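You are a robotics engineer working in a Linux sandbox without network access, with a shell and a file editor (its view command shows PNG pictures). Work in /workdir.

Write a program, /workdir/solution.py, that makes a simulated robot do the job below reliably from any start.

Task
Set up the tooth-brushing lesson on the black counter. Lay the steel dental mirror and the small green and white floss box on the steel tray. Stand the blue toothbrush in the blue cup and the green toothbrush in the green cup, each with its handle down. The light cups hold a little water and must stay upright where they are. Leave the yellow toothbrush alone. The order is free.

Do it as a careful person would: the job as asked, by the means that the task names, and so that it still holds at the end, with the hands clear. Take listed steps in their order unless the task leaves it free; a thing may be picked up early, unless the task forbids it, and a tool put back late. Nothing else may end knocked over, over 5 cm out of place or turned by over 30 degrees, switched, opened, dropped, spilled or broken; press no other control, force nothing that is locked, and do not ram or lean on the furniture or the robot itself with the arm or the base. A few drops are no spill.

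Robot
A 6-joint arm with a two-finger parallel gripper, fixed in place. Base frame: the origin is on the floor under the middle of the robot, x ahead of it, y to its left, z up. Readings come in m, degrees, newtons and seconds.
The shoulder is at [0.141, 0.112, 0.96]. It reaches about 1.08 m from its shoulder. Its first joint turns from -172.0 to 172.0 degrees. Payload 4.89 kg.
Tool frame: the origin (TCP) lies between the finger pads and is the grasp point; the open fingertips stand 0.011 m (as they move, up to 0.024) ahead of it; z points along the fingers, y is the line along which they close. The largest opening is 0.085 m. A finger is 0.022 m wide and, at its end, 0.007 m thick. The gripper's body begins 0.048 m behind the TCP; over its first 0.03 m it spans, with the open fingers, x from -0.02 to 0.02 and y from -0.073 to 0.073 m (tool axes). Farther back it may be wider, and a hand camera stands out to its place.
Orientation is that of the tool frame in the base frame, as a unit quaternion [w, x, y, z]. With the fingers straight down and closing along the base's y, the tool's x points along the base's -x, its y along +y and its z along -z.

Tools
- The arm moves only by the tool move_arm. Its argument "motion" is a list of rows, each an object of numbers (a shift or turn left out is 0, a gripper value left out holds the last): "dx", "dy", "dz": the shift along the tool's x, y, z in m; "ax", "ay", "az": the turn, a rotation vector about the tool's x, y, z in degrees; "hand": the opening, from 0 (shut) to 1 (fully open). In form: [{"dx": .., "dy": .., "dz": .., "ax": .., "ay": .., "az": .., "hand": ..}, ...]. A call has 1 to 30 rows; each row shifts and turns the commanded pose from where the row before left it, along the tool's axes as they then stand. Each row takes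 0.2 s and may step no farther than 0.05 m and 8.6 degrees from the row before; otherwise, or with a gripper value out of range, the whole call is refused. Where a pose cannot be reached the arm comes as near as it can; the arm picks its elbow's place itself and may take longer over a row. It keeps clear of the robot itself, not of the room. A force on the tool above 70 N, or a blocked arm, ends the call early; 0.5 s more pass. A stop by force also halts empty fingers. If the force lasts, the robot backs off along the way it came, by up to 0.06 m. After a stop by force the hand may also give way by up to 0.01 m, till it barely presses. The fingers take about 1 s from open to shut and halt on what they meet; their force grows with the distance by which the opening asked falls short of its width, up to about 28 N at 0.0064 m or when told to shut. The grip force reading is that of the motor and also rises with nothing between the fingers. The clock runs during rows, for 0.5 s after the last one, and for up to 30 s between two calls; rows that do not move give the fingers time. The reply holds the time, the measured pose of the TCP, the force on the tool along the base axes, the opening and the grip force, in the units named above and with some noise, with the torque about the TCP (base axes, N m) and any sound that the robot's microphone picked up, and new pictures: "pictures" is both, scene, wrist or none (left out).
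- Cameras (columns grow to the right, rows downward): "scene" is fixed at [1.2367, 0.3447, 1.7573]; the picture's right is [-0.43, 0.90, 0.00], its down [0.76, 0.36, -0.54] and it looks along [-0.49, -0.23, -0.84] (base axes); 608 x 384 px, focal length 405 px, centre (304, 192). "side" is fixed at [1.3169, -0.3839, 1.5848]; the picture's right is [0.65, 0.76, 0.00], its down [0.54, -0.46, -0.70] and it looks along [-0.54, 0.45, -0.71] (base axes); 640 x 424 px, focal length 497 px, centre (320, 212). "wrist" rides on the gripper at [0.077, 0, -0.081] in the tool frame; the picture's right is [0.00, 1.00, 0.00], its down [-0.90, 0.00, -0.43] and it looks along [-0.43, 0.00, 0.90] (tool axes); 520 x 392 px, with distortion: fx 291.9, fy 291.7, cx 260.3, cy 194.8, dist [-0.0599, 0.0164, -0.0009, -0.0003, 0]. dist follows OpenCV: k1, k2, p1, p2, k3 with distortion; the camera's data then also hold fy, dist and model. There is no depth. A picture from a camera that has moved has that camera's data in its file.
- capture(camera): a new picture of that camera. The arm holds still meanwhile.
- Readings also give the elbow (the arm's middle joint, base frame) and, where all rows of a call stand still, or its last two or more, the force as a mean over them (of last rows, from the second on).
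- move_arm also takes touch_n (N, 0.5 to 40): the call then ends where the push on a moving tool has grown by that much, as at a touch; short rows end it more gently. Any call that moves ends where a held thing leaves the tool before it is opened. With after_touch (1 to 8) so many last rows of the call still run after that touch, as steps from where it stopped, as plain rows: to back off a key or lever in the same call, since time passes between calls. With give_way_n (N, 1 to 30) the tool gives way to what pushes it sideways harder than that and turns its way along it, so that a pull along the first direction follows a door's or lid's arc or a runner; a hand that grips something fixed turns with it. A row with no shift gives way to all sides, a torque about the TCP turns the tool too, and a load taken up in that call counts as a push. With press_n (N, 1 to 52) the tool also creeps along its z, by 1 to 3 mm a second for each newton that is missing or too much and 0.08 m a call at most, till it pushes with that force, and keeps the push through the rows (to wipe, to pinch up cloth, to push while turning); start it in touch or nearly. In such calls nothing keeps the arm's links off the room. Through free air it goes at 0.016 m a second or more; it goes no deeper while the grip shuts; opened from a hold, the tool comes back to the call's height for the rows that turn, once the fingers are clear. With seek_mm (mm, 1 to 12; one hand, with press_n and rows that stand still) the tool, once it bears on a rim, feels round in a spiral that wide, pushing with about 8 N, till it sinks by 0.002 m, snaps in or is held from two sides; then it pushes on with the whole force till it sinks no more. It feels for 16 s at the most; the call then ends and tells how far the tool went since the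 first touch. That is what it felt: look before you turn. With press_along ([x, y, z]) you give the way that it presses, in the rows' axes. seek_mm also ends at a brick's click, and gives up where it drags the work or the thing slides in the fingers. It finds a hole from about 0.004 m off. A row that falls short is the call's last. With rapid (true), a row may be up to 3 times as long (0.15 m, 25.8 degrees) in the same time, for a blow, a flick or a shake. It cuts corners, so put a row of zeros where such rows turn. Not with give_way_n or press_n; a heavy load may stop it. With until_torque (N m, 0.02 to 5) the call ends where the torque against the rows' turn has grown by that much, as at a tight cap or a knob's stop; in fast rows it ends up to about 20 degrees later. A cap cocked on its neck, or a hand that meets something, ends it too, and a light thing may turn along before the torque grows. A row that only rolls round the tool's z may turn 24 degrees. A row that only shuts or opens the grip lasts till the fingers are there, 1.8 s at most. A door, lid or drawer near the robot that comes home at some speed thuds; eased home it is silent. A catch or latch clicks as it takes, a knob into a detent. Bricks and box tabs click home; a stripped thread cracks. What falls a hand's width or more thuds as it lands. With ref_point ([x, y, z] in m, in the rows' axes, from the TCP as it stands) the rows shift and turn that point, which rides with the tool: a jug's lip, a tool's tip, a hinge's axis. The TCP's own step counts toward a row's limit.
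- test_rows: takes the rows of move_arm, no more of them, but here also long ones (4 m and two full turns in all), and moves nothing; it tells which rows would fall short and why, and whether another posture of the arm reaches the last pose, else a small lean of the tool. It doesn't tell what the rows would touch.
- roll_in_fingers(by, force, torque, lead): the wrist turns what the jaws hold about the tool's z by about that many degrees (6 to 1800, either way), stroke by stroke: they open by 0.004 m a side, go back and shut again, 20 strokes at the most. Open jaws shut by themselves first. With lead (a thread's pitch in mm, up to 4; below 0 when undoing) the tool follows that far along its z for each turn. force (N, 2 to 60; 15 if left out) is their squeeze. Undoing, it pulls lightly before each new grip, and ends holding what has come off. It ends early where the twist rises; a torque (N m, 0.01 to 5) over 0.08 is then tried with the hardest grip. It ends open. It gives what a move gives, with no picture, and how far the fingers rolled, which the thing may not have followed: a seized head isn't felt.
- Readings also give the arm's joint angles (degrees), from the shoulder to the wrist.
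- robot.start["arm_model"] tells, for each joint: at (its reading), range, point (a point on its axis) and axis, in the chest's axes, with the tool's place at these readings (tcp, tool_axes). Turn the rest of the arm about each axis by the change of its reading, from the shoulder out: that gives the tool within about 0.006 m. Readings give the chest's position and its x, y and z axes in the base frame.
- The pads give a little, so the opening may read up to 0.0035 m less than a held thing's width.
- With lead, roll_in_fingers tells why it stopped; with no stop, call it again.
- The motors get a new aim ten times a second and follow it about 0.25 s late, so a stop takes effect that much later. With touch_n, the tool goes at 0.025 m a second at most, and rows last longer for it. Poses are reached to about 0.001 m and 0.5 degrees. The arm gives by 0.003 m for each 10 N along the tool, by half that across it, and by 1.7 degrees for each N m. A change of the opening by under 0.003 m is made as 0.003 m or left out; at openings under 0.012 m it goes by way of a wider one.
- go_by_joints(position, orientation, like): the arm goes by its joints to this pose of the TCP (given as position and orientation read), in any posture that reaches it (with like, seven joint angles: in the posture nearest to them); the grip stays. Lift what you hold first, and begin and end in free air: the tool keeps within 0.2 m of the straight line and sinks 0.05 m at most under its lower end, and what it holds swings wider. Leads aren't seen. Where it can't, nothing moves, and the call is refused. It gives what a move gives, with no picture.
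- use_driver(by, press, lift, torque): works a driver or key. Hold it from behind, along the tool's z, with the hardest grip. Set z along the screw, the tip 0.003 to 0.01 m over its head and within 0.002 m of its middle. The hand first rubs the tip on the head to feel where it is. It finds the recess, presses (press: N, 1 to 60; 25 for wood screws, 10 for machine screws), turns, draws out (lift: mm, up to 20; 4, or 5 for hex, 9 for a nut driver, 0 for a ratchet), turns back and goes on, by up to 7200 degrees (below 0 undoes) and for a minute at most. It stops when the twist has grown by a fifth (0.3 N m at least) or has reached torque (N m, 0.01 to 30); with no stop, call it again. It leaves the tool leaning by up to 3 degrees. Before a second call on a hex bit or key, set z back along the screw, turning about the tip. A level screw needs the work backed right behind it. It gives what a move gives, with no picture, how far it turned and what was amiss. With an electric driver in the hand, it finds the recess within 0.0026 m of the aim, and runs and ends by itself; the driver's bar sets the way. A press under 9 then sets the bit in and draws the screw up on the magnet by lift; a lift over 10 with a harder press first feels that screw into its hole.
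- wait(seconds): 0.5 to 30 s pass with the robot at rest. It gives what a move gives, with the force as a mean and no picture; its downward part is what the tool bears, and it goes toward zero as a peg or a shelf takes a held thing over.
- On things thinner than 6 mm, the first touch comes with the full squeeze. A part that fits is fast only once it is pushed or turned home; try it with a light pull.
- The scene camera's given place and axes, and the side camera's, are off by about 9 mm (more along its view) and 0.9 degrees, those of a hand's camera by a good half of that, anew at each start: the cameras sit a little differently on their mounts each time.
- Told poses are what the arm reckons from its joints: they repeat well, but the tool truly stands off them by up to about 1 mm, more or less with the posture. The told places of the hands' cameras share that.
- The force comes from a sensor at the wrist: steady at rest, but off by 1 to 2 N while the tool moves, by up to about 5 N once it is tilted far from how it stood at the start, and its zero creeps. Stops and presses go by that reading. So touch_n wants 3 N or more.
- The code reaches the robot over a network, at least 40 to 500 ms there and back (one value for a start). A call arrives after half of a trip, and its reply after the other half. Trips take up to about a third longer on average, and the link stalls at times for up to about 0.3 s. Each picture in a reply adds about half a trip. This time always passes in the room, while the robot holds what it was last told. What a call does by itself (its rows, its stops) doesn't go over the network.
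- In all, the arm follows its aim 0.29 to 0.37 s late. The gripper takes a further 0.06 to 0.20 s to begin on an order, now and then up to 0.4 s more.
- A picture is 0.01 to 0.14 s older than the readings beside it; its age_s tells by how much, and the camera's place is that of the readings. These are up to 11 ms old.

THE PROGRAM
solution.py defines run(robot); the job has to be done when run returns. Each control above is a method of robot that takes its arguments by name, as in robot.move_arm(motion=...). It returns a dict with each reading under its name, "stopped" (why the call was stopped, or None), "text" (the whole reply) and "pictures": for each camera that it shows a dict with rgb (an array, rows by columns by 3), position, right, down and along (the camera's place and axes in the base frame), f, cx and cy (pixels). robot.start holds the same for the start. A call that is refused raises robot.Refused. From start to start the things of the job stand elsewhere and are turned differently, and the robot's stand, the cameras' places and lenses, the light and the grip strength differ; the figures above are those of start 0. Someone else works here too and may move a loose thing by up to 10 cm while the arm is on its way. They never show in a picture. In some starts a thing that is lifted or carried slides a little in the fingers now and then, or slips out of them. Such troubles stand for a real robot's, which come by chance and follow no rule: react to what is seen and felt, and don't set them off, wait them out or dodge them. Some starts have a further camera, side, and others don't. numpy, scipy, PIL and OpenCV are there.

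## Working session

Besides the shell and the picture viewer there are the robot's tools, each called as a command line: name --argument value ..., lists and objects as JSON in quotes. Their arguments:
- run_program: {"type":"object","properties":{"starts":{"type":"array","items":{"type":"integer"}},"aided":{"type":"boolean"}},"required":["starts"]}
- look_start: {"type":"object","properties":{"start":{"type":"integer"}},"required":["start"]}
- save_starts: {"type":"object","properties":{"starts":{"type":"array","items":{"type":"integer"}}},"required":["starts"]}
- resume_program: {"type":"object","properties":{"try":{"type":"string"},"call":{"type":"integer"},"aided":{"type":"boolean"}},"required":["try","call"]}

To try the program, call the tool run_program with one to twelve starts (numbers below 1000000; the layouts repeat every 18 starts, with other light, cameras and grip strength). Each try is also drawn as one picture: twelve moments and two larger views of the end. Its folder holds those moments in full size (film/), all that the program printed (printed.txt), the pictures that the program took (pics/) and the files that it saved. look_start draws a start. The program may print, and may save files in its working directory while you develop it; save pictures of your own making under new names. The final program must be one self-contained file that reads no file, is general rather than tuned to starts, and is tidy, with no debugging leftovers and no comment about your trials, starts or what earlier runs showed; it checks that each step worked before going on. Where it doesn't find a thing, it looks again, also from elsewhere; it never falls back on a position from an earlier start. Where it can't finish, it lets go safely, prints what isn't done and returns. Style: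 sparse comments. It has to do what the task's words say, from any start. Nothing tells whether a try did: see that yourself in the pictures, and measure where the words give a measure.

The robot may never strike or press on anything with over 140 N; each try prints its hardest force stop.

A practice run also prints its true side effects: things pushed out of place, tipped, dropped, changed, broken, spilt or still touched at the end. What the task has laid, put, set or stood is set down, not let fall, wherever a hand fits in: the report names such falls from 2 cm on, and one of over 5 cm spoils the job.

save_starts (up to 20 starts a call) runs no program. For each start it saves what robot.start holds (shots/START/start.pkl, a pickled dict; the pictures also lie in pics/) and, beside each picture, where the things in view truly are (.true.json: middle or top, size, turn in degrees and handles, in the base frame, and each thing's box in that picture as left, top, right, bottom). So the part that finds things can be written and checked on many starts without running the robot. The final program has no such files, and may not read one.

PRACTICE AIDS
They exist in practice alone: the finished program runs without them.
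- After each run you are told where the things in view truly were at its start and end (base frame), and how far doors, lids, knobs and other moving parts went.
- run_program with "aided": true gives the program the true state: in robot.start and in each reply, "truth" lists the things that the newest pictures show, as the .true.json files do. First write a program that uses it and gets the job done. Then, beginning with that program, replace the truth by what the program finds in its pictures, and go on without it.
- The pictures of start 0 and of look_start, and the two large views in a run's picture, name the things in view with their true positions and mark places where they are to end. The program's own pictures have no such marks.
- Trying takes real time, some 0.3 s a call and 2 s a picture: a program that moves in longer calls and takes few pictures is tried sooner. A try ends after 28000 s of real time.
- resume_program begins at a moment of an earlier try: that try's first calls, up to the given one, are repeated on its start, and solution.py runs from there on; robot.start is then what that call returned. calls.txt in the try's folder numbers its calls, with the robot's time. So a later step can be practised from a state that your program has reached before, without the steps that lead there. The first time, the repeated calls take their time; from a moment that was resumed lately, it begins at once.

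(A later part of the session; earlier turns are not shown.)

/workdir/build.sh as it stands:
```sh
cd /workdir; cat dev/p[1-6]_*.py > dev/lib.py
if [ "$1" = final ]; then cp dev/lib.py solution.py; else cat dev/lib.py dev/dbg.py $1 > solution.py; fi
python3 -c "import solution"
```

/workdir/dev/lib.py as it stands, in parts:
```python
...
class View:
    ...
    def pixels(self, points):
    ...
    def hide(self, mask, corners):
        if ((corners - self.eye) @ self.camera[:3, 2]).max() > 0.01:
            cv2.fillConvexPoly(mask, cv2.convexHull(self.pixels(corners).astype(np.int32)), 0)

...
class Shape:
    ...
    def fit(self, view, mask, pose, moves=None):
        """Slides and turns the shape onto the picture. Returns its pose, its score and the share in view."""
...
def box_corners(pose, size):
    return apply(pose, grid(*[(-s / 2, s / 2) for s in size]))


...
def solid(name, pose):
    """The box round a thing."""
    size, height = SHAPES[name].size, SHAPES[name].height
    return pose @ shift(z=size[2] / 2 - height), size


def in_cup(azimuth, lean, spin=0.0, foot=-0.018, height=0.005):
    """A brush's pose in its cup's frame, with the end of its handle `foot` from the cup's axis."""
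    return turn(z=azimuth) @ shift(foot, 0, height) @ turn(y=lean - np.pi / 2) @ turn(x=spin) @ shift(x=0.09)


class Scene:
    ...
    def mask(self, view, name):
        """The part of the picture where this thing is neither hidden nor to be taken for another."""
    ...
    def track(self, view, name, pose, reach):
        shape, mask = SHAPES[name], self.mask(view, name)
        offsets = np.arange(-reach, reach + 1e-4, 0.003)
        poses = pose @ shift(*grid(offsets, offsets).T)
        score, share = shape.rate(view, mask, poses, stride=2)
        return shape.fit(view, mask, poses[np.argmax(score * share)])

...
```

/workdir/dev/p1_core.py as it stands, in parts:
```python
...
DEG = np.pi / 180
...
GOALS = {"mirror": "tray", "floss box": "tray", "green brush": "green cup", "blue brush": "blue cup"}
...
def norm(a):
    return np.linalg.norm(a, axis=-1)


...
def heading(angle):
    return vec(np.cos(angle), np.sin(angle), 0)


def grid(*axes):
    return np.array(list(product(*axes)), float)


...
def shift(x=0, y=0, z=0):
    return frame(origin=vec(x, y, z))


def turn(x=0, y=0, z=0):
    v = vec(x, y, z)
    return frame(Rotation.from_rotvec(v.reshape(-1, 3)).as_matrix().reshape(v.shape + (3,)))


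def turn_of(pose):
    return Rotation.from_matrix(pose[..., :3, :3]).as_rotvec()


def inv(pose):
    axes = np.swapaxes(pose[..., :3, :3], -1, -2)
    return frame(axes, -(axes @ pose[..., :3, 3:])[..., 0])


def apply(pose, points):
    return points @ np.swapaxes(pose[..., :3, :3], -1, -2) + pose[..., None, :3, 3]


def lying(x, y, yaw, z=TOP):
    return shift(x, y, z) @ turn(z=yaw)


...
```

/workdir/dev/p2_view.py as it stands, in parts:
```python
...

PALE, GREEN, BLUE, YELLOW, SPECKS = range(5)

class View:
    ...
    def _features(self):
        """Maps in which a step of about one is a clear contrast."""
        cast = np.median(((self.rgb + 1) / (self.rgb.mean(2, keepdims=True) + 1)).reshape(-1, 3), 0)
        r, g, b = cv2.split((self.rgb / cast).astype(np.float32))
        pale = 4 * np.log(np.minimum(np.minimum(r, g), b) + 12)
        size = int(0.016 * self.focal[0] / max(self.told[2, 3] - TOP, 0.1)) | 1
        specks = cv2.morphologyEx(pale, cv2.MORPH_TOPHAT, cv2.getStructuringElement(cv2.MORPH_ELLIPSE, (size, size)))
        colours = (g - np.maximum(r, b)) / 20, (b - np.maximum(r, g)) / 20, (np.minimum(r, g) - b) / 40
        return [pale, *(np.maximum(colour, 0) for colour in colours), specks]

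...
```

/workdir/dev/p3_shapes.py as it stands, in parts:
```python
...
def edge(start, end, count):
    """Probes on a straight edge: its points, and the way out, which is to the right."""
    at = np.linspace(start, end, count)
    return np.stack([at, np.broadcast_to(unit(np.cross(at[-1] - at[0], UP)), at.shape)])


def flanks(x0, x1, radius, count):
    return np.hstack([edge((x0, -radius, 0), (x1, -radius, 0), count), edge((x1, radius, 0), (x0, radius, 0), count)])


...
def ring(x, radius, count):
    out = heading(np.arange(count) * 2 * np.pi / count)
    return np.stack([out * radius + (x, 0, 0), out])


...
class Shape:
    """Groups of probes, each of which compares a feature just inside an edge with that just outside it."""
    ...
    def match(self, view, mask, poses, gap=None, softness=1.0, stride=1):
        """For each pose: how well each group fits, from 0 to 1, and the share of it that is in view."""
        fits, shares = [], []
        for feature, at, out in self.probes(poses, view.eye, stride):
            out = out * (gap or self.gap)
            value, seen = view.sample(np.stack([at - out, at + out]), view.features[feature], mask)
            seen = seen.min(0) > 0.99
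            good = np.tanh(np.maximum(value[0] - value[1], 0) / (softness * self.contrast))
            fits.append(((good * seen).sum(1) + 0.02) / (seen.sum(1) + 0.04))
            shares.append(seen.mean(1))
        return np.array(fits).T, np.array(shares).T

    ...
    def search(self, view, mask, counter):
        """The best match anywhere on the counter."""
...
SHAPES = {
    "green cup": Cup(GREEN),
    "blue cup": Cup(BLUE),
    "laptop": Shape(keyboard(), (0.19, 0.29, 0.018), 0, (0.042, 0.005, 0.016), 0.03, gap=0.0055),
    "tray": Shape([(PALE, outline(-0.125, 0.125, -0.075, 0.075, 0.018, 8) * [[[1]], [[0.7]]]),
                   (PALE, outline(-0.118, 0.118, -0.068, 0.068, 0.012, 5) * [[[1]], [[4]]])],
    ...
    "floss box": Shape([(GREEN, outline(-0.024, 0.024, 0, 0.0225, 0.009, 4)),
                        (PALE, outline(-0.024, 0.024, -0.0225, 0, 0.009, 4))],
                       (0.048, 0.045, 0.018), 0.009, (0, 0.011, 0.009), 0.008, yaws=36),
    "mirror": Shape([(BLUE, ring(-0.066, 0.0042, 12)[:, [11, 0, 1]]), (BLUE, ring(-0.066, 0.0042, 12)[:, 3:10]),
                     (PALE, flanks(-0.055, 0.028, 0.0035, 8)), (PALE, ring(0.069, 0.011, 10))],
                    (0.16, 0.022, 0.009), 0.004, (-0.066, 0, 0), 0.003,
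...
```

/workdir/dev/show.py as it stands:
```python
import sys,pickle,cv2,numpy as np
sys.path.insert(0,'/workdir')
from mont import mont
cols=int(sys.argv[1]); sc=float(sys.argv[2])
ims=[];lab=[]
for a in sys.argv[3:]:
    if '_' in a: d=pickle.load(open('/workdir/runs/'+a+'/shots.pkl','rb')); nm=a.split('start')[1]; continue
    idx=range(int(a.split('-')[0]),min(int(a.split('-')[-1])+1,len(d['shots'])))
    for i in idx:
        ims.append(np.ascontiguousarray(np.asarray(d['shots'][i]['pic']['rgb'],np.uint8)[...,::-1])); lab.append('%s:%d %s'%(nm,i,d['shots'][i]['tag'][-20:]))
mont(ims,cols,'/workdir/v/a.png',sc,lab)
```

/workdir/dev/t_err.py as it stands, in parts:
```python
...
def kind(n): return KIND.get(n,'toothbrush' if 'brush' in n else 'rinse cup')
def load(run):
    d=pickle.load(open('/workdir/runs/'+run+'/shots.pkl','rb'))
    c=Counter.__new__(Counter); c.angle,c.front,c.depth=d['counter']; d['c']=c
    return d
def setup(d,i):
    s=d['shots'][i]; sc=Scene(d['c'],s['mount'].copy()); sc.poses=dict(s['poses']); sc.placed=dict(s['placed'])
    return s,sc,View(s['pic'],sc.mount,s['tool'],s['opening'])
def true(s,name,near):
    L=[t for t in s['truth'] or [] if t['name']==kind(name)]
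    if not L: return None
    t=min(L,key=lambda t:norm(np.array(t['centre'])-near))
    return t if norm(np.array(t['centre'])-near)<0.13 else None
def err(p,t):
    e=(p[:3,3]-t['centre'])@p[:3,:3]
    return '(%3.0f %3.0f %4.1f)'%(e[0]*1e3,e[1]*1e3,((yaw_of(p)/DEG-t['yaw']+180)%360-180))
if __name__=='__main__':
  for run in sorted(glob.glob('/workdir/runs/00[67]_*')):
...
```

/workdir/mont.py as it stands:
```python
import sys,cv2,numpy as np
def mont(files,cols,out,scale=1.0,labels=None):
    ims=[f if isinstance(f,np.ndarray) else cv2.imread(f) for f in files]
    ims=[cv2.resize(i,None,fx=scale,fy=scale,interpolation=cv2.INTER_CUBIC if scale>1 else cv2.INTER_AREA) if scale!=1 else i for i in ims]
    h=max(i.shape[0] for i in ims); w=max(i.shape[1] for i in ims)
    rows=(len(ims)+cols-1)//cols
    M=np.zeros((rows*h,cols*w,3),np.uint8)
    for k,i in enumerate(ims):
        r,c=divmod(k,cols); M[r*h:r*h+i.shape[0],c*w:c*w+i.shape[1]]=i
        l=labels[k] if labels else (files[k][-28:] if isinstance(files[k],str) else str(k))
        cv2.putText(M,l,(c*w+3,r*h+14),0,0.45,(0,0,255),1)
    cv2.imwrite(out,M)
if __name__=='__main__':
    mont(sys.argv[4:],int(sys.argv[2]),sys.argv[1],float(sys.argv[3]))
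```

View /workdir/v/a.png

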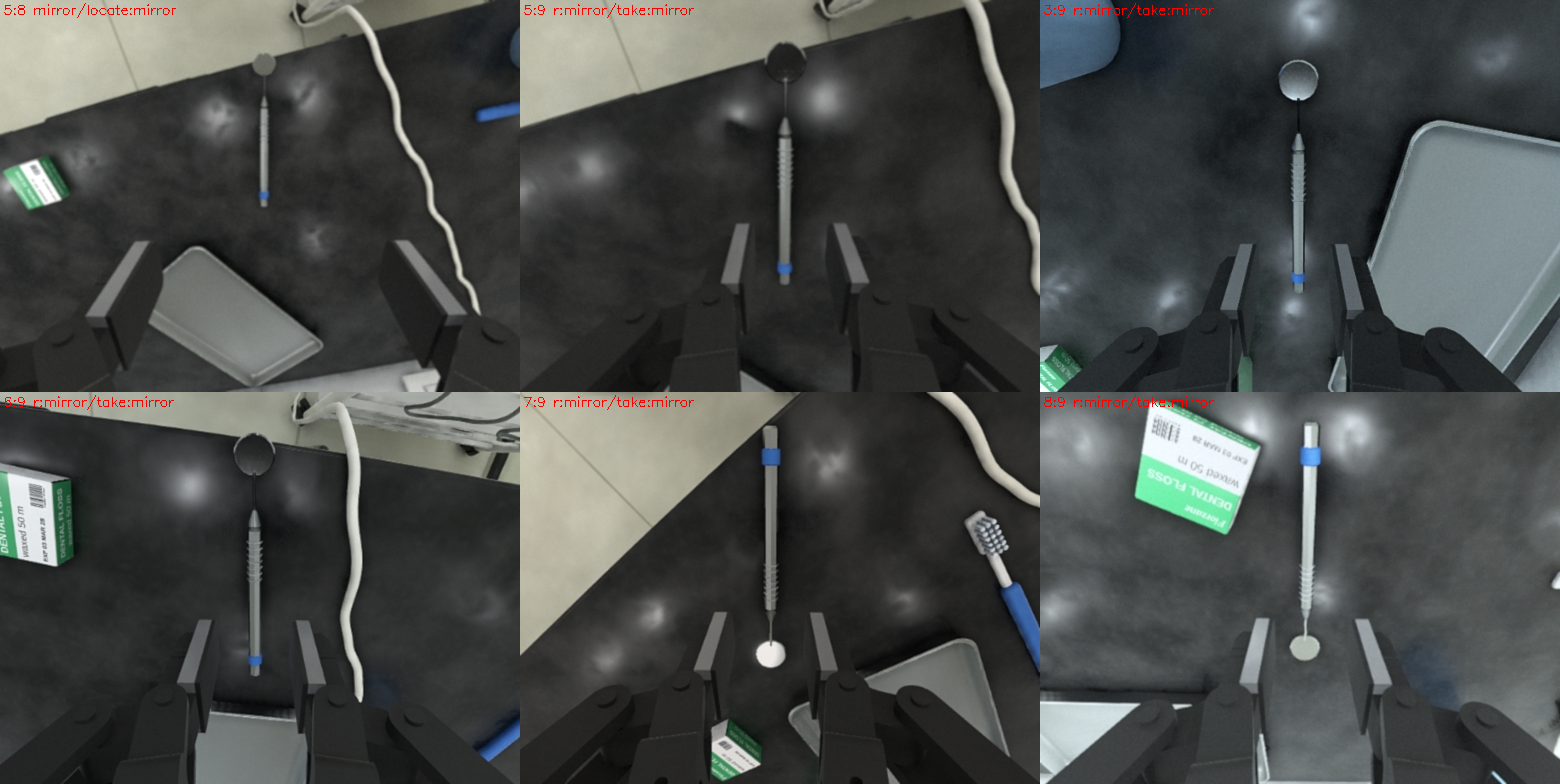

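```bash
cd /workdir && cp -r dev dev_007 && python3 - <<'E'
import re
p=open('dev/p2_view.py').read()
p=p.replace("PALE, GREEN, BLUE, YELLOW, SPECKS = range(5)","PALE, STEEL, GREEN, BLUE, YELLOW, SPECKS = range(6)")
p=p.replace("return [pale, *(np.maximum","return [pale, pale, *(np.maximum")
open('dev/p2_view.py','w').write(p)
p=open('dev/p3_shapes.py').read()
p=p.replace("""            good = np.tanh(np.maximum(value[0] - value[1], 0) / (softness * self.contrast))
""","""            step = np.maximum(value[0] - value[1], value[1] - value[0] if feature == STEEL else 0)
            good = np.tanh(step / (softness * self.contrast))
""")
p=p.replace("""                     (PALE, flanks(-0.055, 0.028, 0.0035, 8)), (PALE, ring(0.069, 0.011, 10))],""",
"""                     (STEEL, flanks(-0.055, 0.028, 0.0035, 8)),
                     (STEEL, np.hstack([flanks(0, 0.028, 0.0035, 4), ring(0.069, 0.011, 10)]))],""")
open('dev/p3_shapes.py','w').write(p)
E
sh build.sh; cat > dev/t_tray.py <<'E'
from t_err import *
for run in sorted(glob.glob('/workdir/runs/00[67]_*')):
    run=run.split('/')[-1]; d=load(run); out=[]; out2=[]
    for i,s in enumerate(d['shots']):
        for name in ('mirror','floss box'):
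          if (name=='mirror' and 'take:mirror' in s['tag'] and len(out)<2) or (s['tag'].endswith('locate:tray') and name in s['placed'] and not s['load']):
            s,sc,v=setup(d,i); t=[t for t in s['truth'] if t['name']==kind(name)][0]
            p0=lying(*t['centre'][:2],t['yaw']*DEG,t['centre'][2])
            sc.placed.pop(name,None)
            p,score,share=sc.track(v,name,p0,0.003)
            f=SHAPES[name].search(v,sc.mask(v,name),sc.counter)
            out.append('%d%s %s %.2f S%s %.2f'%(i,name[0],err(p,t),score,err(f[0],t),f[1]))
    print(run[4:],' | '.join(out))
E
cd dev; python3 t_tray.py | tr -s ' '
```

```text
start9 8m ( 0 1 -0.2) 0.99 S( 0 1 -0.2) 0.99 | 9m ( 1 1 -0.2) 1.00 S( 1 1 -0.2) 1.00 | 13m ( 2 2 0.0) 0.75 S( 3 2 -0.0) 0.76 | 19m ( -0 2 0.2) 0.81 S( -0 3 0.2) 0.80 | 19f ( 2 -1 -0.5) 0.90 S( 1 -2 -0.5) 0.89
start1 8m ( -2 0 0.4) 0.98 S( -2 0 0.4) 0.98 | 9m ( -3 1 0.7) 0.98 S( -3 1 0.7) 0.98 | 31m ( -2 -0 -0.5) 0.72 S( -4 -1 -0.5) 0.75 | 37m ( -1 -1 -0.7) 0.74 S( 27 55 56.5) 0.73 | 37f ( -1 -0 0.0) 0.98 S( -1 -1 -0.2) 0.98
start2 8m ( 1 2 0.0) 0.99 S( 1 1 -0.0) 0.99 | 9m ( 1 2 -0.2) 0.99 S( 1 2 -0.2) 0.99 | 13m ( 1 1 0.4) 0.82 S( 1 1 0.3) 0.83
start3 8m ( 1 2 -0.4) 0.98 S( 1 2 -0.4) 0.98 | 9m ( -4 1 -0.4) 0.97 S( -4 1 -0.3) 0.97 | 13m ( -0 -6 -3.4) 0.70 S( -3 -3 -0.1) 0.67 | 19m ( 0 0 0.7) 0.86 S( -0 1 0.6) 0.86 | 19f ( -1 1 0.5) 0.95 S( -1 -1 0.2) 0.94
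start4 8m ( 0 -2 0.2) 0.99 S( 0 -2 0.2) 0.99 | 9m ( 0 -3 0.2) 0.88 S( 0 -3 0.2) 0.88 | 13m ( 1 -6 -4.3) 0.77 S( -1 -6 -4.5) 0.74 | 21m ( 2 0 -0.5) 0.95 S( 2 -0 -0.6) 0.95 | 21f ( 2 1 -0.5) 0.97 S( 2 -0 0.0) 0.97
start5 8m ( -1 -1 0.4) 0.98 S( -1 -1 0.3) 0.98 | 9m ( -3 -1 0.0) 0.98 S( -3 -2 -0.1) 0.98 | 37f ( -1 -0 0.5) 0.98 S( -1 0 0.5) 0.98
start6 8m ( 0 -0 -0.2) 0.99 S( -0 -1 -0.3) 0.99 | 9m ( -2 -1 0.0) 0.96 S( -2 -1 -0.0) 0.96 | 13m ( 0 -2 -1.8) 0.70 S( -2 -0 0.5) 0.79 | 19m ( 2 -1 0.4) 0.96 S( 1 -2 0.5) 0.96 | 19f ( -1 -0 -0.5) 0.72 S( -0 -2 -1.0) 0.77
start7 8m ( 0 -0 -0.5) 0.95 S( 0 0 -0.4) 0.95 | 9m ( 1 0 -0.5) 1.00 S( 1 0 -0.5) 1.00 | 13m ( 1 -1 -0.4) 0.88 S( 1 -1 -0.4) 0.89 | 19m ( -0 -0 -0.5) 0.92 S( -1 0 -0.5) 0.92 | 19f ( -2 1 -0.5) 0.68 S( 3 -1 -0.0) 0.70
start8 8m ( 2 1 0.2) 0.99 S( 2 1 0.2) 0.99 | 9m ( 3 1 -0.2) 0.97 S( 3 1 -0.2) 0.97 | 13m ( 1 2 0.4) 0.76 S( 2 2 0.4) 0.77
```

```bash
cd /workdir/dev && cat > t_hand.py <<'E'
from t_err import *
import time
def handle(colour):
    return Shape([(colour, flanks(-0.085, 0.027, 0.006, 24)), (colour, edge((0.03,-0.004,0.003),(0.03,0.004,0.003),4)), (colour, edge((-0.09,0.003,0),(-0.09,-0.003,0),4)),
                  (GREY, np.hstack([flanks(0.036, 0.056, 0.003, 5), flanks(0.066, 0.085, 0.0062, 5)]))], (0.18,0.013,0.015),0.0045,(0,0,0),0.004,gap=0.0015,contrast=1.5)
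def in_fingers(view,mask,name,held):
    shape=handle(GREEN if 'green' in name else BLUE)
    best=held
    for step,reach in ((0.004,(9,1,3,6)),(0.002,(2,1,2,2)),(0.001,(2,2,2,2)),(0.0005,(2,2,2,2))):
        x,y,z,pitch=grid(*[np.arange(-r,r+1)*step for r in reach]).T
        tries=shift(x,y/3,z)@turn(y=pitch/0.06)@best
        fits,shares=shape.match(view,mask,view.tool@tries,gap=max(step*0.6,0.0007),stride=2 if step>0.003 else 1)
        change=tries@inv(held)
        rate=(0.5+(fits-0.5)*np.minimum(shares*2,1))@np.array((2,0.7,0.7,1))/4.4-2*norm(change[:,:3,3])-0.12*norm(turn_of(change))
        best=tries[np.argmax(rate)]
    return best,fits[np.argmax(rate)],shares[np.argmax(rate)]
if __name__=='__main__':
  for run in sorted(glob.glob('/workdir/runs/00[67]_*')):
    run=run.split('/')[-1]; d=load(run)
    for i,s in enumerate(d['shots']):
        if s['load'] and 'brush' in s['load'][0]:
            name,held=s['load']; s,sc,v=setup(d,i); t=true(s,name,(s['tool']@held)[:3,3])
            tp=inv(s['tool'])@shift(*t['centre'])@turn(z=t['yaw']*DEG)@turn(y=-t['tilt']*DEG)
            t0=time.time(); h,f,sh=in_fingers(v,sc.mask(v,name),name,held)
            tip=lambda p:(p[:3,3]-0.09*p[:3,0])
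            e=lambda p:((tip(p)-tip(tp))@held[:3,:3]*1000).round().astype(int)
            print(run[9:],i,name[:2],'H' if held[0,0]<0 else 'h',s['tag'].split('/')[-1][:5],'prior',e(held),'fit',e(h),f.round(2),sh.round(1),'%.2f'%(time.time()-t0))
E
sed -i 's/STEEL/GREY/g' p2_view.py p3_shapes.py; sed -i 's/(PALE, outline(-0.024, 0.024, -0.0225/(GREY, outline(-0.024, 0.024, -0.0225/' p3_shapes.py; sh ../build.sh; python3 t_hand.py | tr -s ' '
```

```text
9 22 gr H take: prior [ 0 1 -4] fit [-1 2 -4] [0.87 0.36 0.5 0.99] [0.7 0.8 0. 0.4] 0.07
9 23 gr H stand prior [ 0 0 -2] fit [ 2 2 -2] [0.8 0.5 0.5 0.5] [0.5 0. 0. 0. ] 0.06
9 24 gr H stand prior [ 0 1 -3] fit [-1 3 -4] [0.77 0.35 0.5 0.82] [0.7 0.8 0. 0.2] 0.06
9 25 gr H stand prior [-1 1 -3] fit [-1 2 -4] [0.59 0.27 0.5 0.8 ] [0.1 0.8 0. 0.2] 0.05
9 29 bl H take: prior [ 0 -1 -4] fit [ 2 0 -8] [0.94 0.44 0.5 0.99] [0.8 0.8 0. 0.4] 0.06
9 30 bl H stand prior [-1 1 -2] fit [-2 3 -3] [0.88 0.44 0.5 0.29] [0.7 0.8 0. 0.2] 0.06
9 31 bl H stand prior [-1 1 -3] fit [-1 2 -4] [0.88 0.37 0.5 0.21] [0.7 0.8 0. 0.2] 0.05
9 32 bl H stand prior [ 0 1 -3] fit [-2 1 -4] [0.15 0.44 0.5 0.38] [0.1 0.5 0. 0.2] 0.06
1 40 gr H take: prior [ 0 0 -3] fit [-1 -1 -3] [0.92 0.5 0.5 0.97] [0.7 0.8 0. 0.5] 0.06
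3 22 gr h take: prior [ 0 1 -3] fit [-2 2 1] [0.53 0.74 0.5 0.95] [0.2 0.5 0. 0.9] 0.06
3 23 gr h stand prior [-1 1 7] fit [-1 1 7] [0.5 0.5 0.5 0.5] [0. 0. 0. 0.] 0.06
3 24 gr h stand prior [0 0 8] fit [0 0 8] [0.5 0.5 0.5 0.5] [0. 0. 0. 0.] 0.05
3 25 gr h stand prior [-65 0 9] fit [-81 0 21] [0.5 0.5 0.5 0.69] [0. 0. 0. 0.5] 0.06
3 29 bl H take: prior [ 0 -1 -4] fit [0 0 2] [0.9 0.48 0.5 0.99] [0.7 0.5 0. 0.4] 0.06
3 30 bl H stand prior [-1 0 -4] fit [-1 0 -2] [0.89 0.53 0.5 0.51] [0.8 0.5 0. 0.4] 0.06
3 31 bl H stand prior [-1 0 -4] fit [-1 0 -4] [0.85 0.54 0.5 0.65] [0.8 0.5 0. 0.4] 0.06
3 32 bl H stand prior [ 2 -1 -2] fit [-1 0 -1] [0.76 0.47 0.5 0.62] [0.1 0.5 0. 0.3] 0.06
4 37 gr H take: prior [ 0 1 -3] fit [ 7 2 -12] [0.57 0.3 0.76 0.7 ] [0.3 0.8 1. 0.8] 0.06
5 40 gr h take: prior [55 1 -3] fit [18 -2 0] [0.65 0.34 0.5 0.76] [0.5 0.8 0. 0.2] 0.06
5 41 gr h stand prior [55 -1 -7] fit [22 -3 -4] [0.58 0.32 0.5 0.78] [0.5 0.8 0. 0.2] 0.05
5 42 gr h stand prior [55 -1 -6] fit [29 -2 14] [0.5 0.39 0.5 0.65] [0. 0.8 0. 0.4] 0.05
5 43 gr h stand prior [28 0 -8] fit [12 -3 -3] [0.5 0.5 0.5 0.87] [0. 0. 0. 0.5] 0.05
5 47 bl h take: prior [-1 0 -4] fit [7 0 3] [0.84 0.86 0.54 0.8 ] [0.1 0.5 1. 1. ] 0.05
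5 48 bl h stand prior [0 0 6] fit [-1 -2 0] [0.74 0.68 0.41 0.78] [0.3 0.5 1. 1. ] 0.05
5 49 bl h stand prior [0 0 5] fit [ 0 -3 -1] [0.81 0.72 0.49 0.76] [0.4 0.5 1. 1. ] 0.05
5 50 bl h stand prior [-6 0 0] fit [ 3 -2 -3] [0.5 0.85 0.5 0.7 ] [0. 0.5 0. 1. ] 0.05
6 24 gr h take: prior [ 0 0 -3] fit [ 8 -1 2] [0.81 0.65 0.46 0.87] [0.3 0.5 1. 1. ] 0.05
6 25 gr h stand prior [-1 0 -4] fit [8 0 2] [0.62 0.52 0.24 0.88] [0.2 0.5 1. 1. ] 0.05
6 26 gr h stand prior [-1 0 -4] fit [-1 0 -4] [0.5 0.5 0.5 0.5] [0. 0. 0. 0.] 0.05
6 27 gr h stand prior [ 0 0 -3] fit [ 0 0 -3] [0.5 0.5 0.5 0.5] [0. 0. 0. 0.] 0.05
6 31 bl H take: prior [ 0 0 -4] fit [ 0 1 -1] [0.96 0.71 0.5 0.96] [0.6 0.8 0. 0.5] 0.05
6 32 bl H stand prior [ 0 1 -3] fit [-1 1 -3] [0.87 0.55 0.5 0.09] [0.6 0.8 0. 0.4] 0.05
6 33 bl H stand prior [-1 1 -3] fit [ -8 2 -14] [0.86 0.7 0.5 0.18] [0.5 0.5 0. 0.4] 0.05
6 34 bl H stand prior [ 0 1 -2] fit [-6 0 -8] [0.5 0.5 0.5 0.1] [0. 0. 0. 0.1] 0.05
7 24 gr H take: prior [ 0 0 -3] fit [-1 0 -3] [0.93 0.61 0.5 0.98] [0.6 0.5 0. 0.5] 0.05
7 25 gr H stand prior [ 0 0 -3] fit [-1 0 -5] [0.79 0.32 0.5 0.32] [0.6 0.5 0. 0.4] 0.05
7 26 gr H stand prior [ 0 0 -2] fit [-2 1 -1] [0.75 0.31 0.5 0.47] [0.6 0.5 0. 0.5] 0.05
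7 27 gr H stand prior [-1 0 -2] fit [-2 0 -4] [0.54 0.29 0.5 0.45] [0.1 0.5 0. 0.5] 0.05
7 31 bl h take: prior [ 0 -1 -4] fit [ 4 -2 0] [0.81 0.87 0.4 0.99] [0.3 0.5 1. 1. ] 0.05
7 32 bl h stand prior [-1 0 -4] fit [0 0 0] [0.8 0.85 0.49 0.74] [0.3 0.5 1. 1. ] 0.05
7 33 bl h stand prior [-1 0 -3] fit [-7 0 -2] [0.78 0.84 0.5 0.65] [0.2 0.5 0. 1. ] 0.05
7 34 bl h stand prior [-1 -1 -3] fit [ 0 -1 -6] [0.5 0.83 0.5 0.81] [0. 0.5 0. 1. ] 0.05
```

```bash
cd /workdir/dev && cat > t_draw.py <<'E'
from t_err import *
sys.path.insert(0,'/workdir')
from mont import mont
ims=[]
for run,i in (('006_start9',22),('007_start4',37),('007_start3',22),('007_start3',24),('007_start5',47),('007_start5',49),('007_start7',31),('007_start6',33)):
    d=load(run); s,sc,v=setup(d,i); name,held=s['load']; t=true(s,name,(s['tool']@held)[:3,3])
    tp=shift(*t['centre'])@turn(z=t['yaw']*DEG)@turn(y=-t['tilt']*DEG)@shift(z=-0.003)
    im=cv2.resize(np.ascontiguousarray(np.asarray(s['pic']['rgb'],np.uint8)[...,::-1]),None,fx=2,fy=2,interpolation=cv2.INTER_CUBIC)
    for pts,c in ((grid(np.linspace(-0.09,0.03,13),(-0.006,0.006),(0,)),(0,0,255)),(grid((-0.09,0.03),(-0.003,0,0.003),(0.0045,)),(0,255,255)),(grid((0.06,0.09),(-0.006,0.006),(0,)),(255,0,255))):
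        for u in v.pixels(apply(tp,pts)): cv2.circle(im,tuple(int(x) for x in (u+0.5)*2),2,c,-1)
    ims.append(im[:,430:610]); print(v.mount.round(4)[:3],(inv(s['tool'])@v.camera)[:3,3].round(4))
mont(ims,8,'/workdir/v/a.png')
E
python3 t_draw.py
```

```text
[-0.002   0.001  -0.0069] [ 0.0794 -0.0016 -0.0884]
[0.002  0.0014 0.0002] [ 0.0752  0.0018 -0.0813]
[ 0.0026 -0.0029  0.0039] [ 0.0786  0.0019 -0.0765]
[ 0.0026 -0.0029  0.0039] [ 0.0779  0.0021 -0.0771]
[-0.0016  0.0058  0.0041] [ 0.07   -0.0026 -0.0804]
[-0.0016  0.0058  0.0041] [ 0.0703 -0.0017 -0.0797]
[0.0035 0.0043 0.0023] [ 0.0714  0.0031 -0.0813]
[0.0027 0.0029 0.0067] [ 0.0712  0.0032 -0.0763]
```

View /workdir/v/a.png

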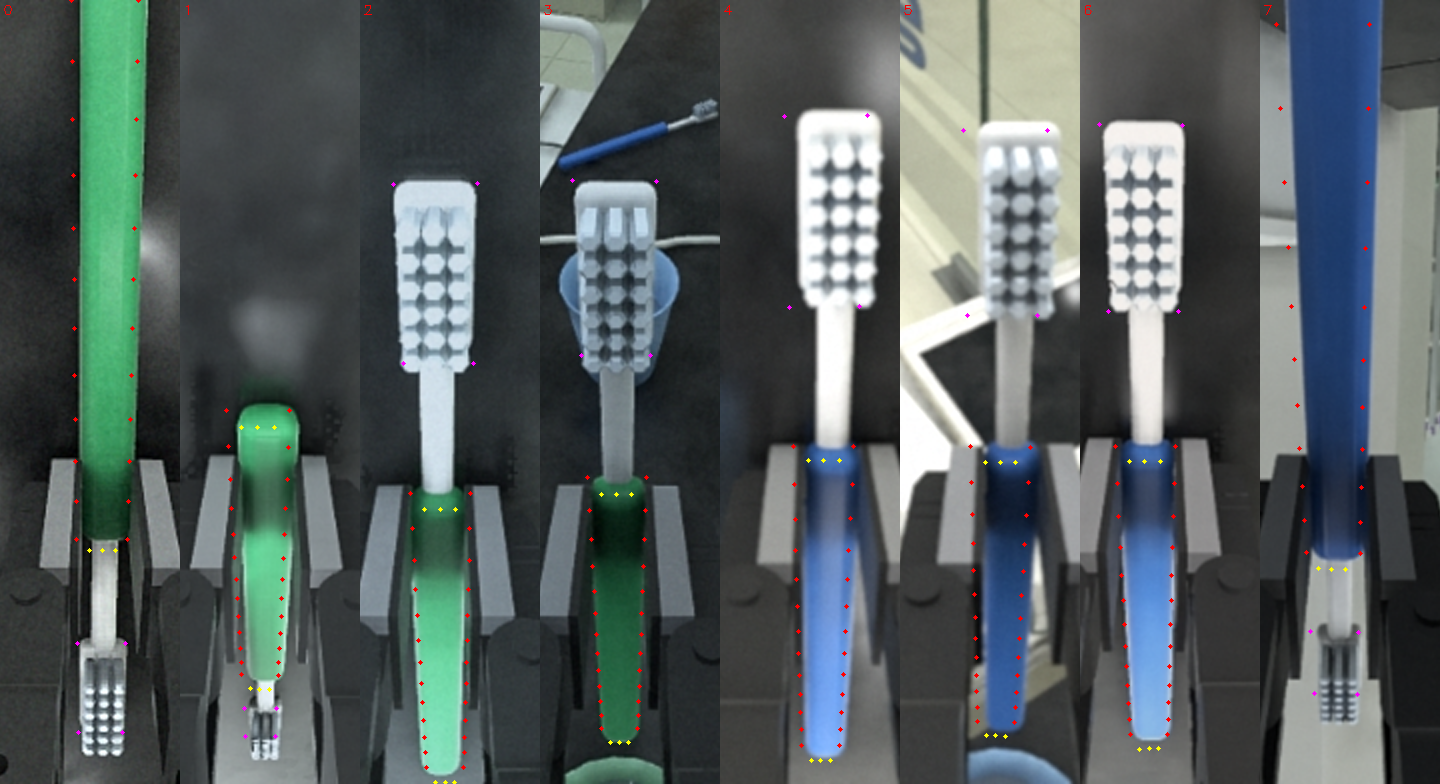

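```bash
cd /workdir/dev && cat > t_hand.py <<'E'
from t_err import *
import time
R=float(sys.argv[1]); PRI=float(sys.argv[2])
def handle(colour):
    return Shape([(colour, flanks(-0.085, 0.026, R, 30)), (colour, edge((0.029,-0.004,0.002),(0.029,0.004,0.002),5)), (colour, edge((-0.089,0.003,0.002),(-0.089,-0.003,0.002),5))], (0.18,0.013,0.015),0.0045,(0,0,0),0.004,gap=0.0015,contrast=1.5)
def in_fingers(view,name,held):
    shape=handle(GREEN if 'green' in name else BLUE)
    mask=np.ones_like(view.open)
    best=held
    for step,reach in ((0.003,(11,1,1,4,6)),(0.0015,(2,2,2,2,2)),(0.0007,(2,2,2,2,2)),(0.0007,(2,2,2,2,2))):
        x,y,yaw,z,pitch=grid(*[np.arange(-r,r+1)*step for r in reach]).T
        tries=shift(x,y/3,z)@turn(y=pitch/0.06,z=yaw/0.3)@best
        fits,shares=shape.match(view,mask,view.tool@tries,gap=max(step*0.7,0.0007),stride=4 if step>0.002 else 1)
        change=tries@inv(held)
        rate=(0.4+(fits-0.4)*np.minimum(shares*2,1))@np.array((0.7,0.15,0.15))-PRI*(norm(change[:,:3,3])+0.06*norm(turn_of(change)))
        best=tries[np.argmax(rate)]
    return best,fits[np.argmax(rate)],shares[np.argmax(rate)]
if __name__=='__main__':
  for run in sorted(glob.glob('/workdir/runs/00[67]_*')):
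    run=run.split('/')[-1]; d=load(run); line=''
    for i,s in enumerate(d['shots']):
        if s['load'] and 'brush' in s['load'][0]:
            name,held=s['load']; s,sc,v=setup(d,i); t=true(s,name,(s['tool']@held)[:3,3])
            tp=inv(s['tool'])@shift(*t['centre'])@turn(z=t['yaw']*DEG)@turn(y=-t['tilt']*DEG)@shift(z=-0.003)
            t0=time.time(); h,f,sh=in_fingers(v,name,held)
            tip=lambda p:(p[:3,3]-0.09*p[:3,0])
            e=lambda p:'%d,%d'%tuple(((tip(p)-tip(tp))@held[:3,:3]*1000).round().astype(int)[::2])
            if 'take' in s['tag'].split('/')[-1]: line+='\n'+run[9:]+name[:2]+('H' if held[0,0]<0 else 'h')
            line+=' | %d: %s > %s (%.2f)'%(i,e(held),e(h),f[0])
    print(line,end='')
  print('\n',time.time()-t0)
E
python3 t_hand.py 0.0057 2
```

```text
9grH | 22: 0,-1 > -1,4 (0.80) | 23: 0,1 > -20,5 (0.79) | 24: 0,0 > -19,6 (0.78) | 25: -1,0 > 3,3 (0.18)
9blH | 29: 0,-1 > -18,5 (0.95) | 30: -1,1 > -1,4 (0.80) | 31: -1,0 > -1,2 (0.79) | 32: 0,0 > 0,1 (0.24)
1grH | 40: 0,0 > -2,3 (0.83)
3grh | 22: 0,0 > 2,1 (0.59) | 23: -1,10 > 4,4 (0.53) | 24: 0,11 > 5,5 (0.49) | 25: -66,12 > -28,-5 (0.36)
3blH | 29: 0,-1 > -2,4 (0.83) | 30: -1,-1 > 0,2 (0.82) | 31: -1,-1 > 0,1 (0.79) | 32: 2,1 > 0,10 (0.31)
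4grH | 37: 0,0 > -6,2 (0.61)
5grh | 40: 55,0 > 18,11 (0.65) | 41: 55,-4 > 19,9 (0.64) | 42: 55,-3 > 19,19 (0.53) | 43: 28,-5 > 9,-1 (0.27)
5blh | 47: -1,-1 > 6,5 (0.76) | 48: 0,9 > 9,7 (0.63) | 49: 0,8 > 5,4 (0.69) | 50: -6,3 > 10,-5 (0.48)
6grh | 24: 0,0 > -1,0 (0.64) | 25: -1,-1 > 0,1 (0.46) | 26: -1,-1 > 2,2 (0.44) | 27: 0,0 > 6,-7 (0.35)
6blH | 31: 0,-1 > -3,2 (0.85) | 32: 0,0 > -3,3 (0.72) | 33: -1,0 > -3,0 (0.75) | 34: 0,1 > 0,-2 (0.01)
7grH | 24: 0,0 > -2,2 (0.85) | 25: 0,0 > -20,3 (0.78) | 26: 0,1 > -20,1 (0.76) | 27: -1,1 > -2,7 (0.16)
7blh | 31: 0,-1 > 0,0 (0.72) | 32: -1,-1 > 3,2 (0.65) | 33: -1,0 > 5,4 (0.65) | 34: -1,0 > 4,-5 (0.36)
 0.19215965270996094
```

```bash
cd /workdir/dev && python3 - <<'E'
p=open('t_hand.py').read()
p=p.replace("    mask=np.ones_like(view.open)\n","""    mask=np.ones_like(view.open)
    colour=view.features[shape.seed]; mid=int(view.centre[0])
    view.features[shape.seed]=colour/np.maximum(colour[:,mid-20:mid+20].max(1,keepdims=True),float(sys.argv[3]))
""").replace("contrast=1.5","contrast=0.7").replace("(0.7,0.15,0.15)","(0.6,0.2,0.2)")
open('t_hand.py','w').write(p)
E
python3 t_hand.py 0.0055 2 0.5
```

```text
9grH | 22: 0,-1 > -2,7 (0.72) | 23: 0,1 > 0,12 (0.72) | 24: 0,0 > -3,8 (0.75) | 25: -1,0 > 1,7 (0.28)
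9blH | 29: 0,-1 > -1,6 (0.69) | 30: -1,1 > -3,8 (0.74) | 31: -1,0 > -3,7 (0.72) | 32: 0,0 > 3,8 (0.29)
1grH | 40: 0,0 > -2,8 (0.74)
3grh | 22: 0,0 > -1,1 (0.54) | 23: -1,10 > 7,6 (0.65) | 24: 0,11 > 6,6 (0.61) | 25: -66,12 > -34,-10 (0.47)
3blH | 29: 0,-1 > -2,9 (0.70) | 30: -1,-1 > -1,8 (0.72) | 31: -1,-1 > -1,9 (0.74) | 32: 2,1 > 2,17 (0.34)
4grH | 37: 0,0 > -5,-7 (0.50)
5grh | 40: 55,0 > 23,16 (0.57) | 41: 55,-4 > 22,19 (0.62) | 42: 55,-3 > 21,20 (0.55) | 43: 28,-5 > 10,10 (0.36)
5blh | 47: -1,-1 > 7,7 (0.57) | 48: 0,9 > 4,6 (0.53) | 49: 0,8 > 5,6 (0.56) | 50: -6,3 > 11,-3 (0.44)
6grh | 24: 0,0 > 11,6 (0.55) | 25: -1,-1 > 9,4 (0.65) | 26: -1,-1 > 8,4 (0.59) | 27: 0,0 > 4,4 (0.49)
6blH | 31: 0,-1 > -5,8 (0.72) | 32: 0,0 > -1,5 (0.72) | 33: -1,0 > -3,6 (0.71) | 34: 0,1 > 0,2 (0.02)
7grH | 24: 0,0 > -2,9 (0.73) | 25: 0,0 > -2,7 (0.75) | 26: 0,1 > -3,4 (0.76) | 27: -1,1 > 0,18 (0.28)
7blh | 31: 0,-1 > 1,2 (0.57) | 32: -1,-1 > 7,6 (0.63) | 33: -1,0 > 4,8 (0.58) | 34: -1,0 > 2,2 (0.43)
 0.22110867500305176
```

```bash
cd /workdir/dev && sed -i 's/step\*0.7,0.0007/step*0.7,0.001/' t_hand.py && python3 t_hand.py 0.006 3 0.5
```

```text
9grH | 22: 0,-1 > 1,-2 (0.79) | 23: 0,1 > 2,-2 (0.79) | 24: 0,0 > 1,-1 (0.80) | 25: -1,0 > 1,0 (0.31)
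9blH | 29: 0,-1 > 1,-2 (0.77) | 30: -1,1 > -1,1 (0.80) | 31: -1,0 > 1,-1 (0.78) | 32: 0,0 > 4,-4 (0.32)
1grH | 40: 0,0 > 0,-1 (0.80)
3grh | 22: 0,0 > -1,1 (0.65) | 23: -1,10 > 4,5 (0.74) | 24: 0,11 > 6,6 (0.72) | 25: -66,12 > -44,-17 (0.57)
3blH | 29: 0,-1 > 0,0 (0.77) | 30: -1,-1 > 0,0 (0.80) | 31: -1,-1 > 1,-2 (0.79) | 32: 2,1 > 1,2 (0.36)
4grH | 37: 0,0 > -3,-9 (0.62)
5grh | 40: 55,0 > 20,11 (0.64) | 41: 55,-4 > 21,8 (0.67) | 42: 55,-3 > 21,9 (0.61) | 43: 28,-5 > 12,0 (0.43)
5blh | 47: -1,-1 > 7,7 (0.65) | 48: 0,9 > 3,6 (0.68) | 49: 0,8 > 2,5 (0.67) | 50: -6,3 > 3,-7 (0.53)
6grh | 24: 0,0 > -1,2 (0.64) | 25: -1,-1 > -1,1 (0.73) | 26: -1,-1 > 8,4 (0.68) | 27: 0,0 > 3,2 (0.64)
6blH | 31: 0,-1 > 1,-2 (0.78) | 32: 0,0 > 1,-4 (0.79) | 33: -1,0 > 1,-3 (0.76) | 34: 0,1 > 0,0 (0.02)
7grH | 24: 0,0 > 0,-1 (0.79) | 25: 0,0 > -1,-2 (0.80) | 26: 0,1 > -1,0 (0.79) | 27: -1,1 > 3,5 (0.30)
7blh | 31: 0,-1 > 0,1 (0.67) | 32: -1,-1 > 5,5 (0.72) | 33: -1,0 > 1,6 (0.66) | 34: -1,0 > 0,1 (0.59)
 0.2523229122161865
```

```bash
cd /workdir/dev && cat > t_cup.py <<'E'
from t_err import *
for run in sorted(glob.glob('/workdir/runs/00[67]_*')):
    run=run.split('/')[-1]; d=load(run)
    for i,s in enumerate(d['shots']):
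        if s['load'] and 'brush' in s['load'][0] and i+1<len(d['shots']) and not d['shots'][i+1]['load']:
            name,held=s['load']; cup=GOALS[name]; s,sc,v=setup(d,i)
            v.hide(v.open, box_corners(*solid(name, v.tool @ held)))
            p,score,share=sc.track(v,cup,sc.poses[cup],0.003)
            off=[ '%.2f'%SHAPES[cup].rate(v,v.open,(shift(*(0.025*heading(a)))@p)[None])[0][0] for a in np.arange(4)*np.pi/2]
            print(run[9:],i,name[:2],'H' if held[0,0]<0 else 'h','cup %.2f share %.2f moved %.0f'%(score,share,1e3*norm(p[:3,3]-sc.poses[cup][:3,3])),off,end='')
            s,sc,v=setup(d,i+1)
            az,lean=(grid(np.arange(0,360,3),(22,26,30,34))*DEG).T
            poses=sc.poses[cup]@in_cup(az,lean,0,-0.018,0.007)
            score,share=SHAPES[name].rate(v,v.open,poses); k=np.argmax(score*share)
            p,sco,sha=SHAPES[name].fit(v,v.open,poses[k],grid((0,-1,1),(0,-1,1),(0,-1,1),(0,),(0,-1,1),(0,-1,1)))
            t=true(s,name,sc.poses[cup][:3,3])
            print(' || stand %.2f/%.2f lean %.0f fit %.2f'%(score[k],share[k],lean[k]/DEG,sco),t and err(p,t),t and t['tilt'])
E
python3 t_cup.py
```

```text
9 25 gr H cup 0.91 share 0.66 moved 4 ['0.31', '0.07', '0.25', '0.01'] || stand 0.82/1.00 lean 30 fit 0.80 ( -3   1  0.0) 60
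9 32 bl H cup 0.92 share 0.66 moved 4 ['0.07', '0.04', '0.11', '0.06'] || stand 0.68/1.00 lean 30 fit 0.76 ( -1   1 -1.3) 61
3 25 gr h cup 0.50 share 0.00 moved 4 ['0.50', '0.50', '0.50', '0.50'] || stand 0.25/1.00 lean 30 fit 0.14 None None
3 32 bl H cup 0.98 share 0.66 moved 3 ['0.30', '0.12', '0.24', '0.02'] || stand 0.81/1.00 lean 26 fit 0.87 ( -1  -1  1.0) 60
5 43 gr h cup 0.50 share 0.00 moved 4 ['0.50', '0.50', '0.50', '0.50'] || stand 0.72/1.00 lean 30 fit 0.79 (  3  -2 -5.5) 60
5 50 bl h cup 0.50 share 0.00 moved 4 ['0.50', '0.04', '0.01', '0.50'] || stand 0.31/1.00 lean 22 fit 0.60 None None
6 27 gr h cup 0.50 share 0.00 moved 4 ['0.50', '0.50', '0.50', '0.50'] || stand 0.74/1.00 lean 30 fit 0.70 ( -3   0 -1.0) 60
6 34 bl H cup 0.30 share 0.47 moved 5 ['0.03', '0.28', '0.01', '0.07'] || stand 0.81/1.00 lean 30 fit 0.85 (  2   2  0.8) 60
7 27 gr H cup 0.03 share 0.59 moved 15 ['0.05', '0.01', '0.00', '0.07'] || stand 0.62/1.00 lean 30 fit 0.64 ( -1  -1  1.8) 60
7 34 bl h cup 0.50 share 0.00 moved 4 ['0.50', '0.01', '0.01', '0.50'] || stand 0.80/1.00 lean 30 fit 0.72 ( 17   1  1.2) 60
```

```bash
cd /workdir && python3 dev/show.py 4 0.7 007_start6 34 35 007_start7 25 27 28 34 007_start5 51 007_start3 26
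```

```text
(no output)
```

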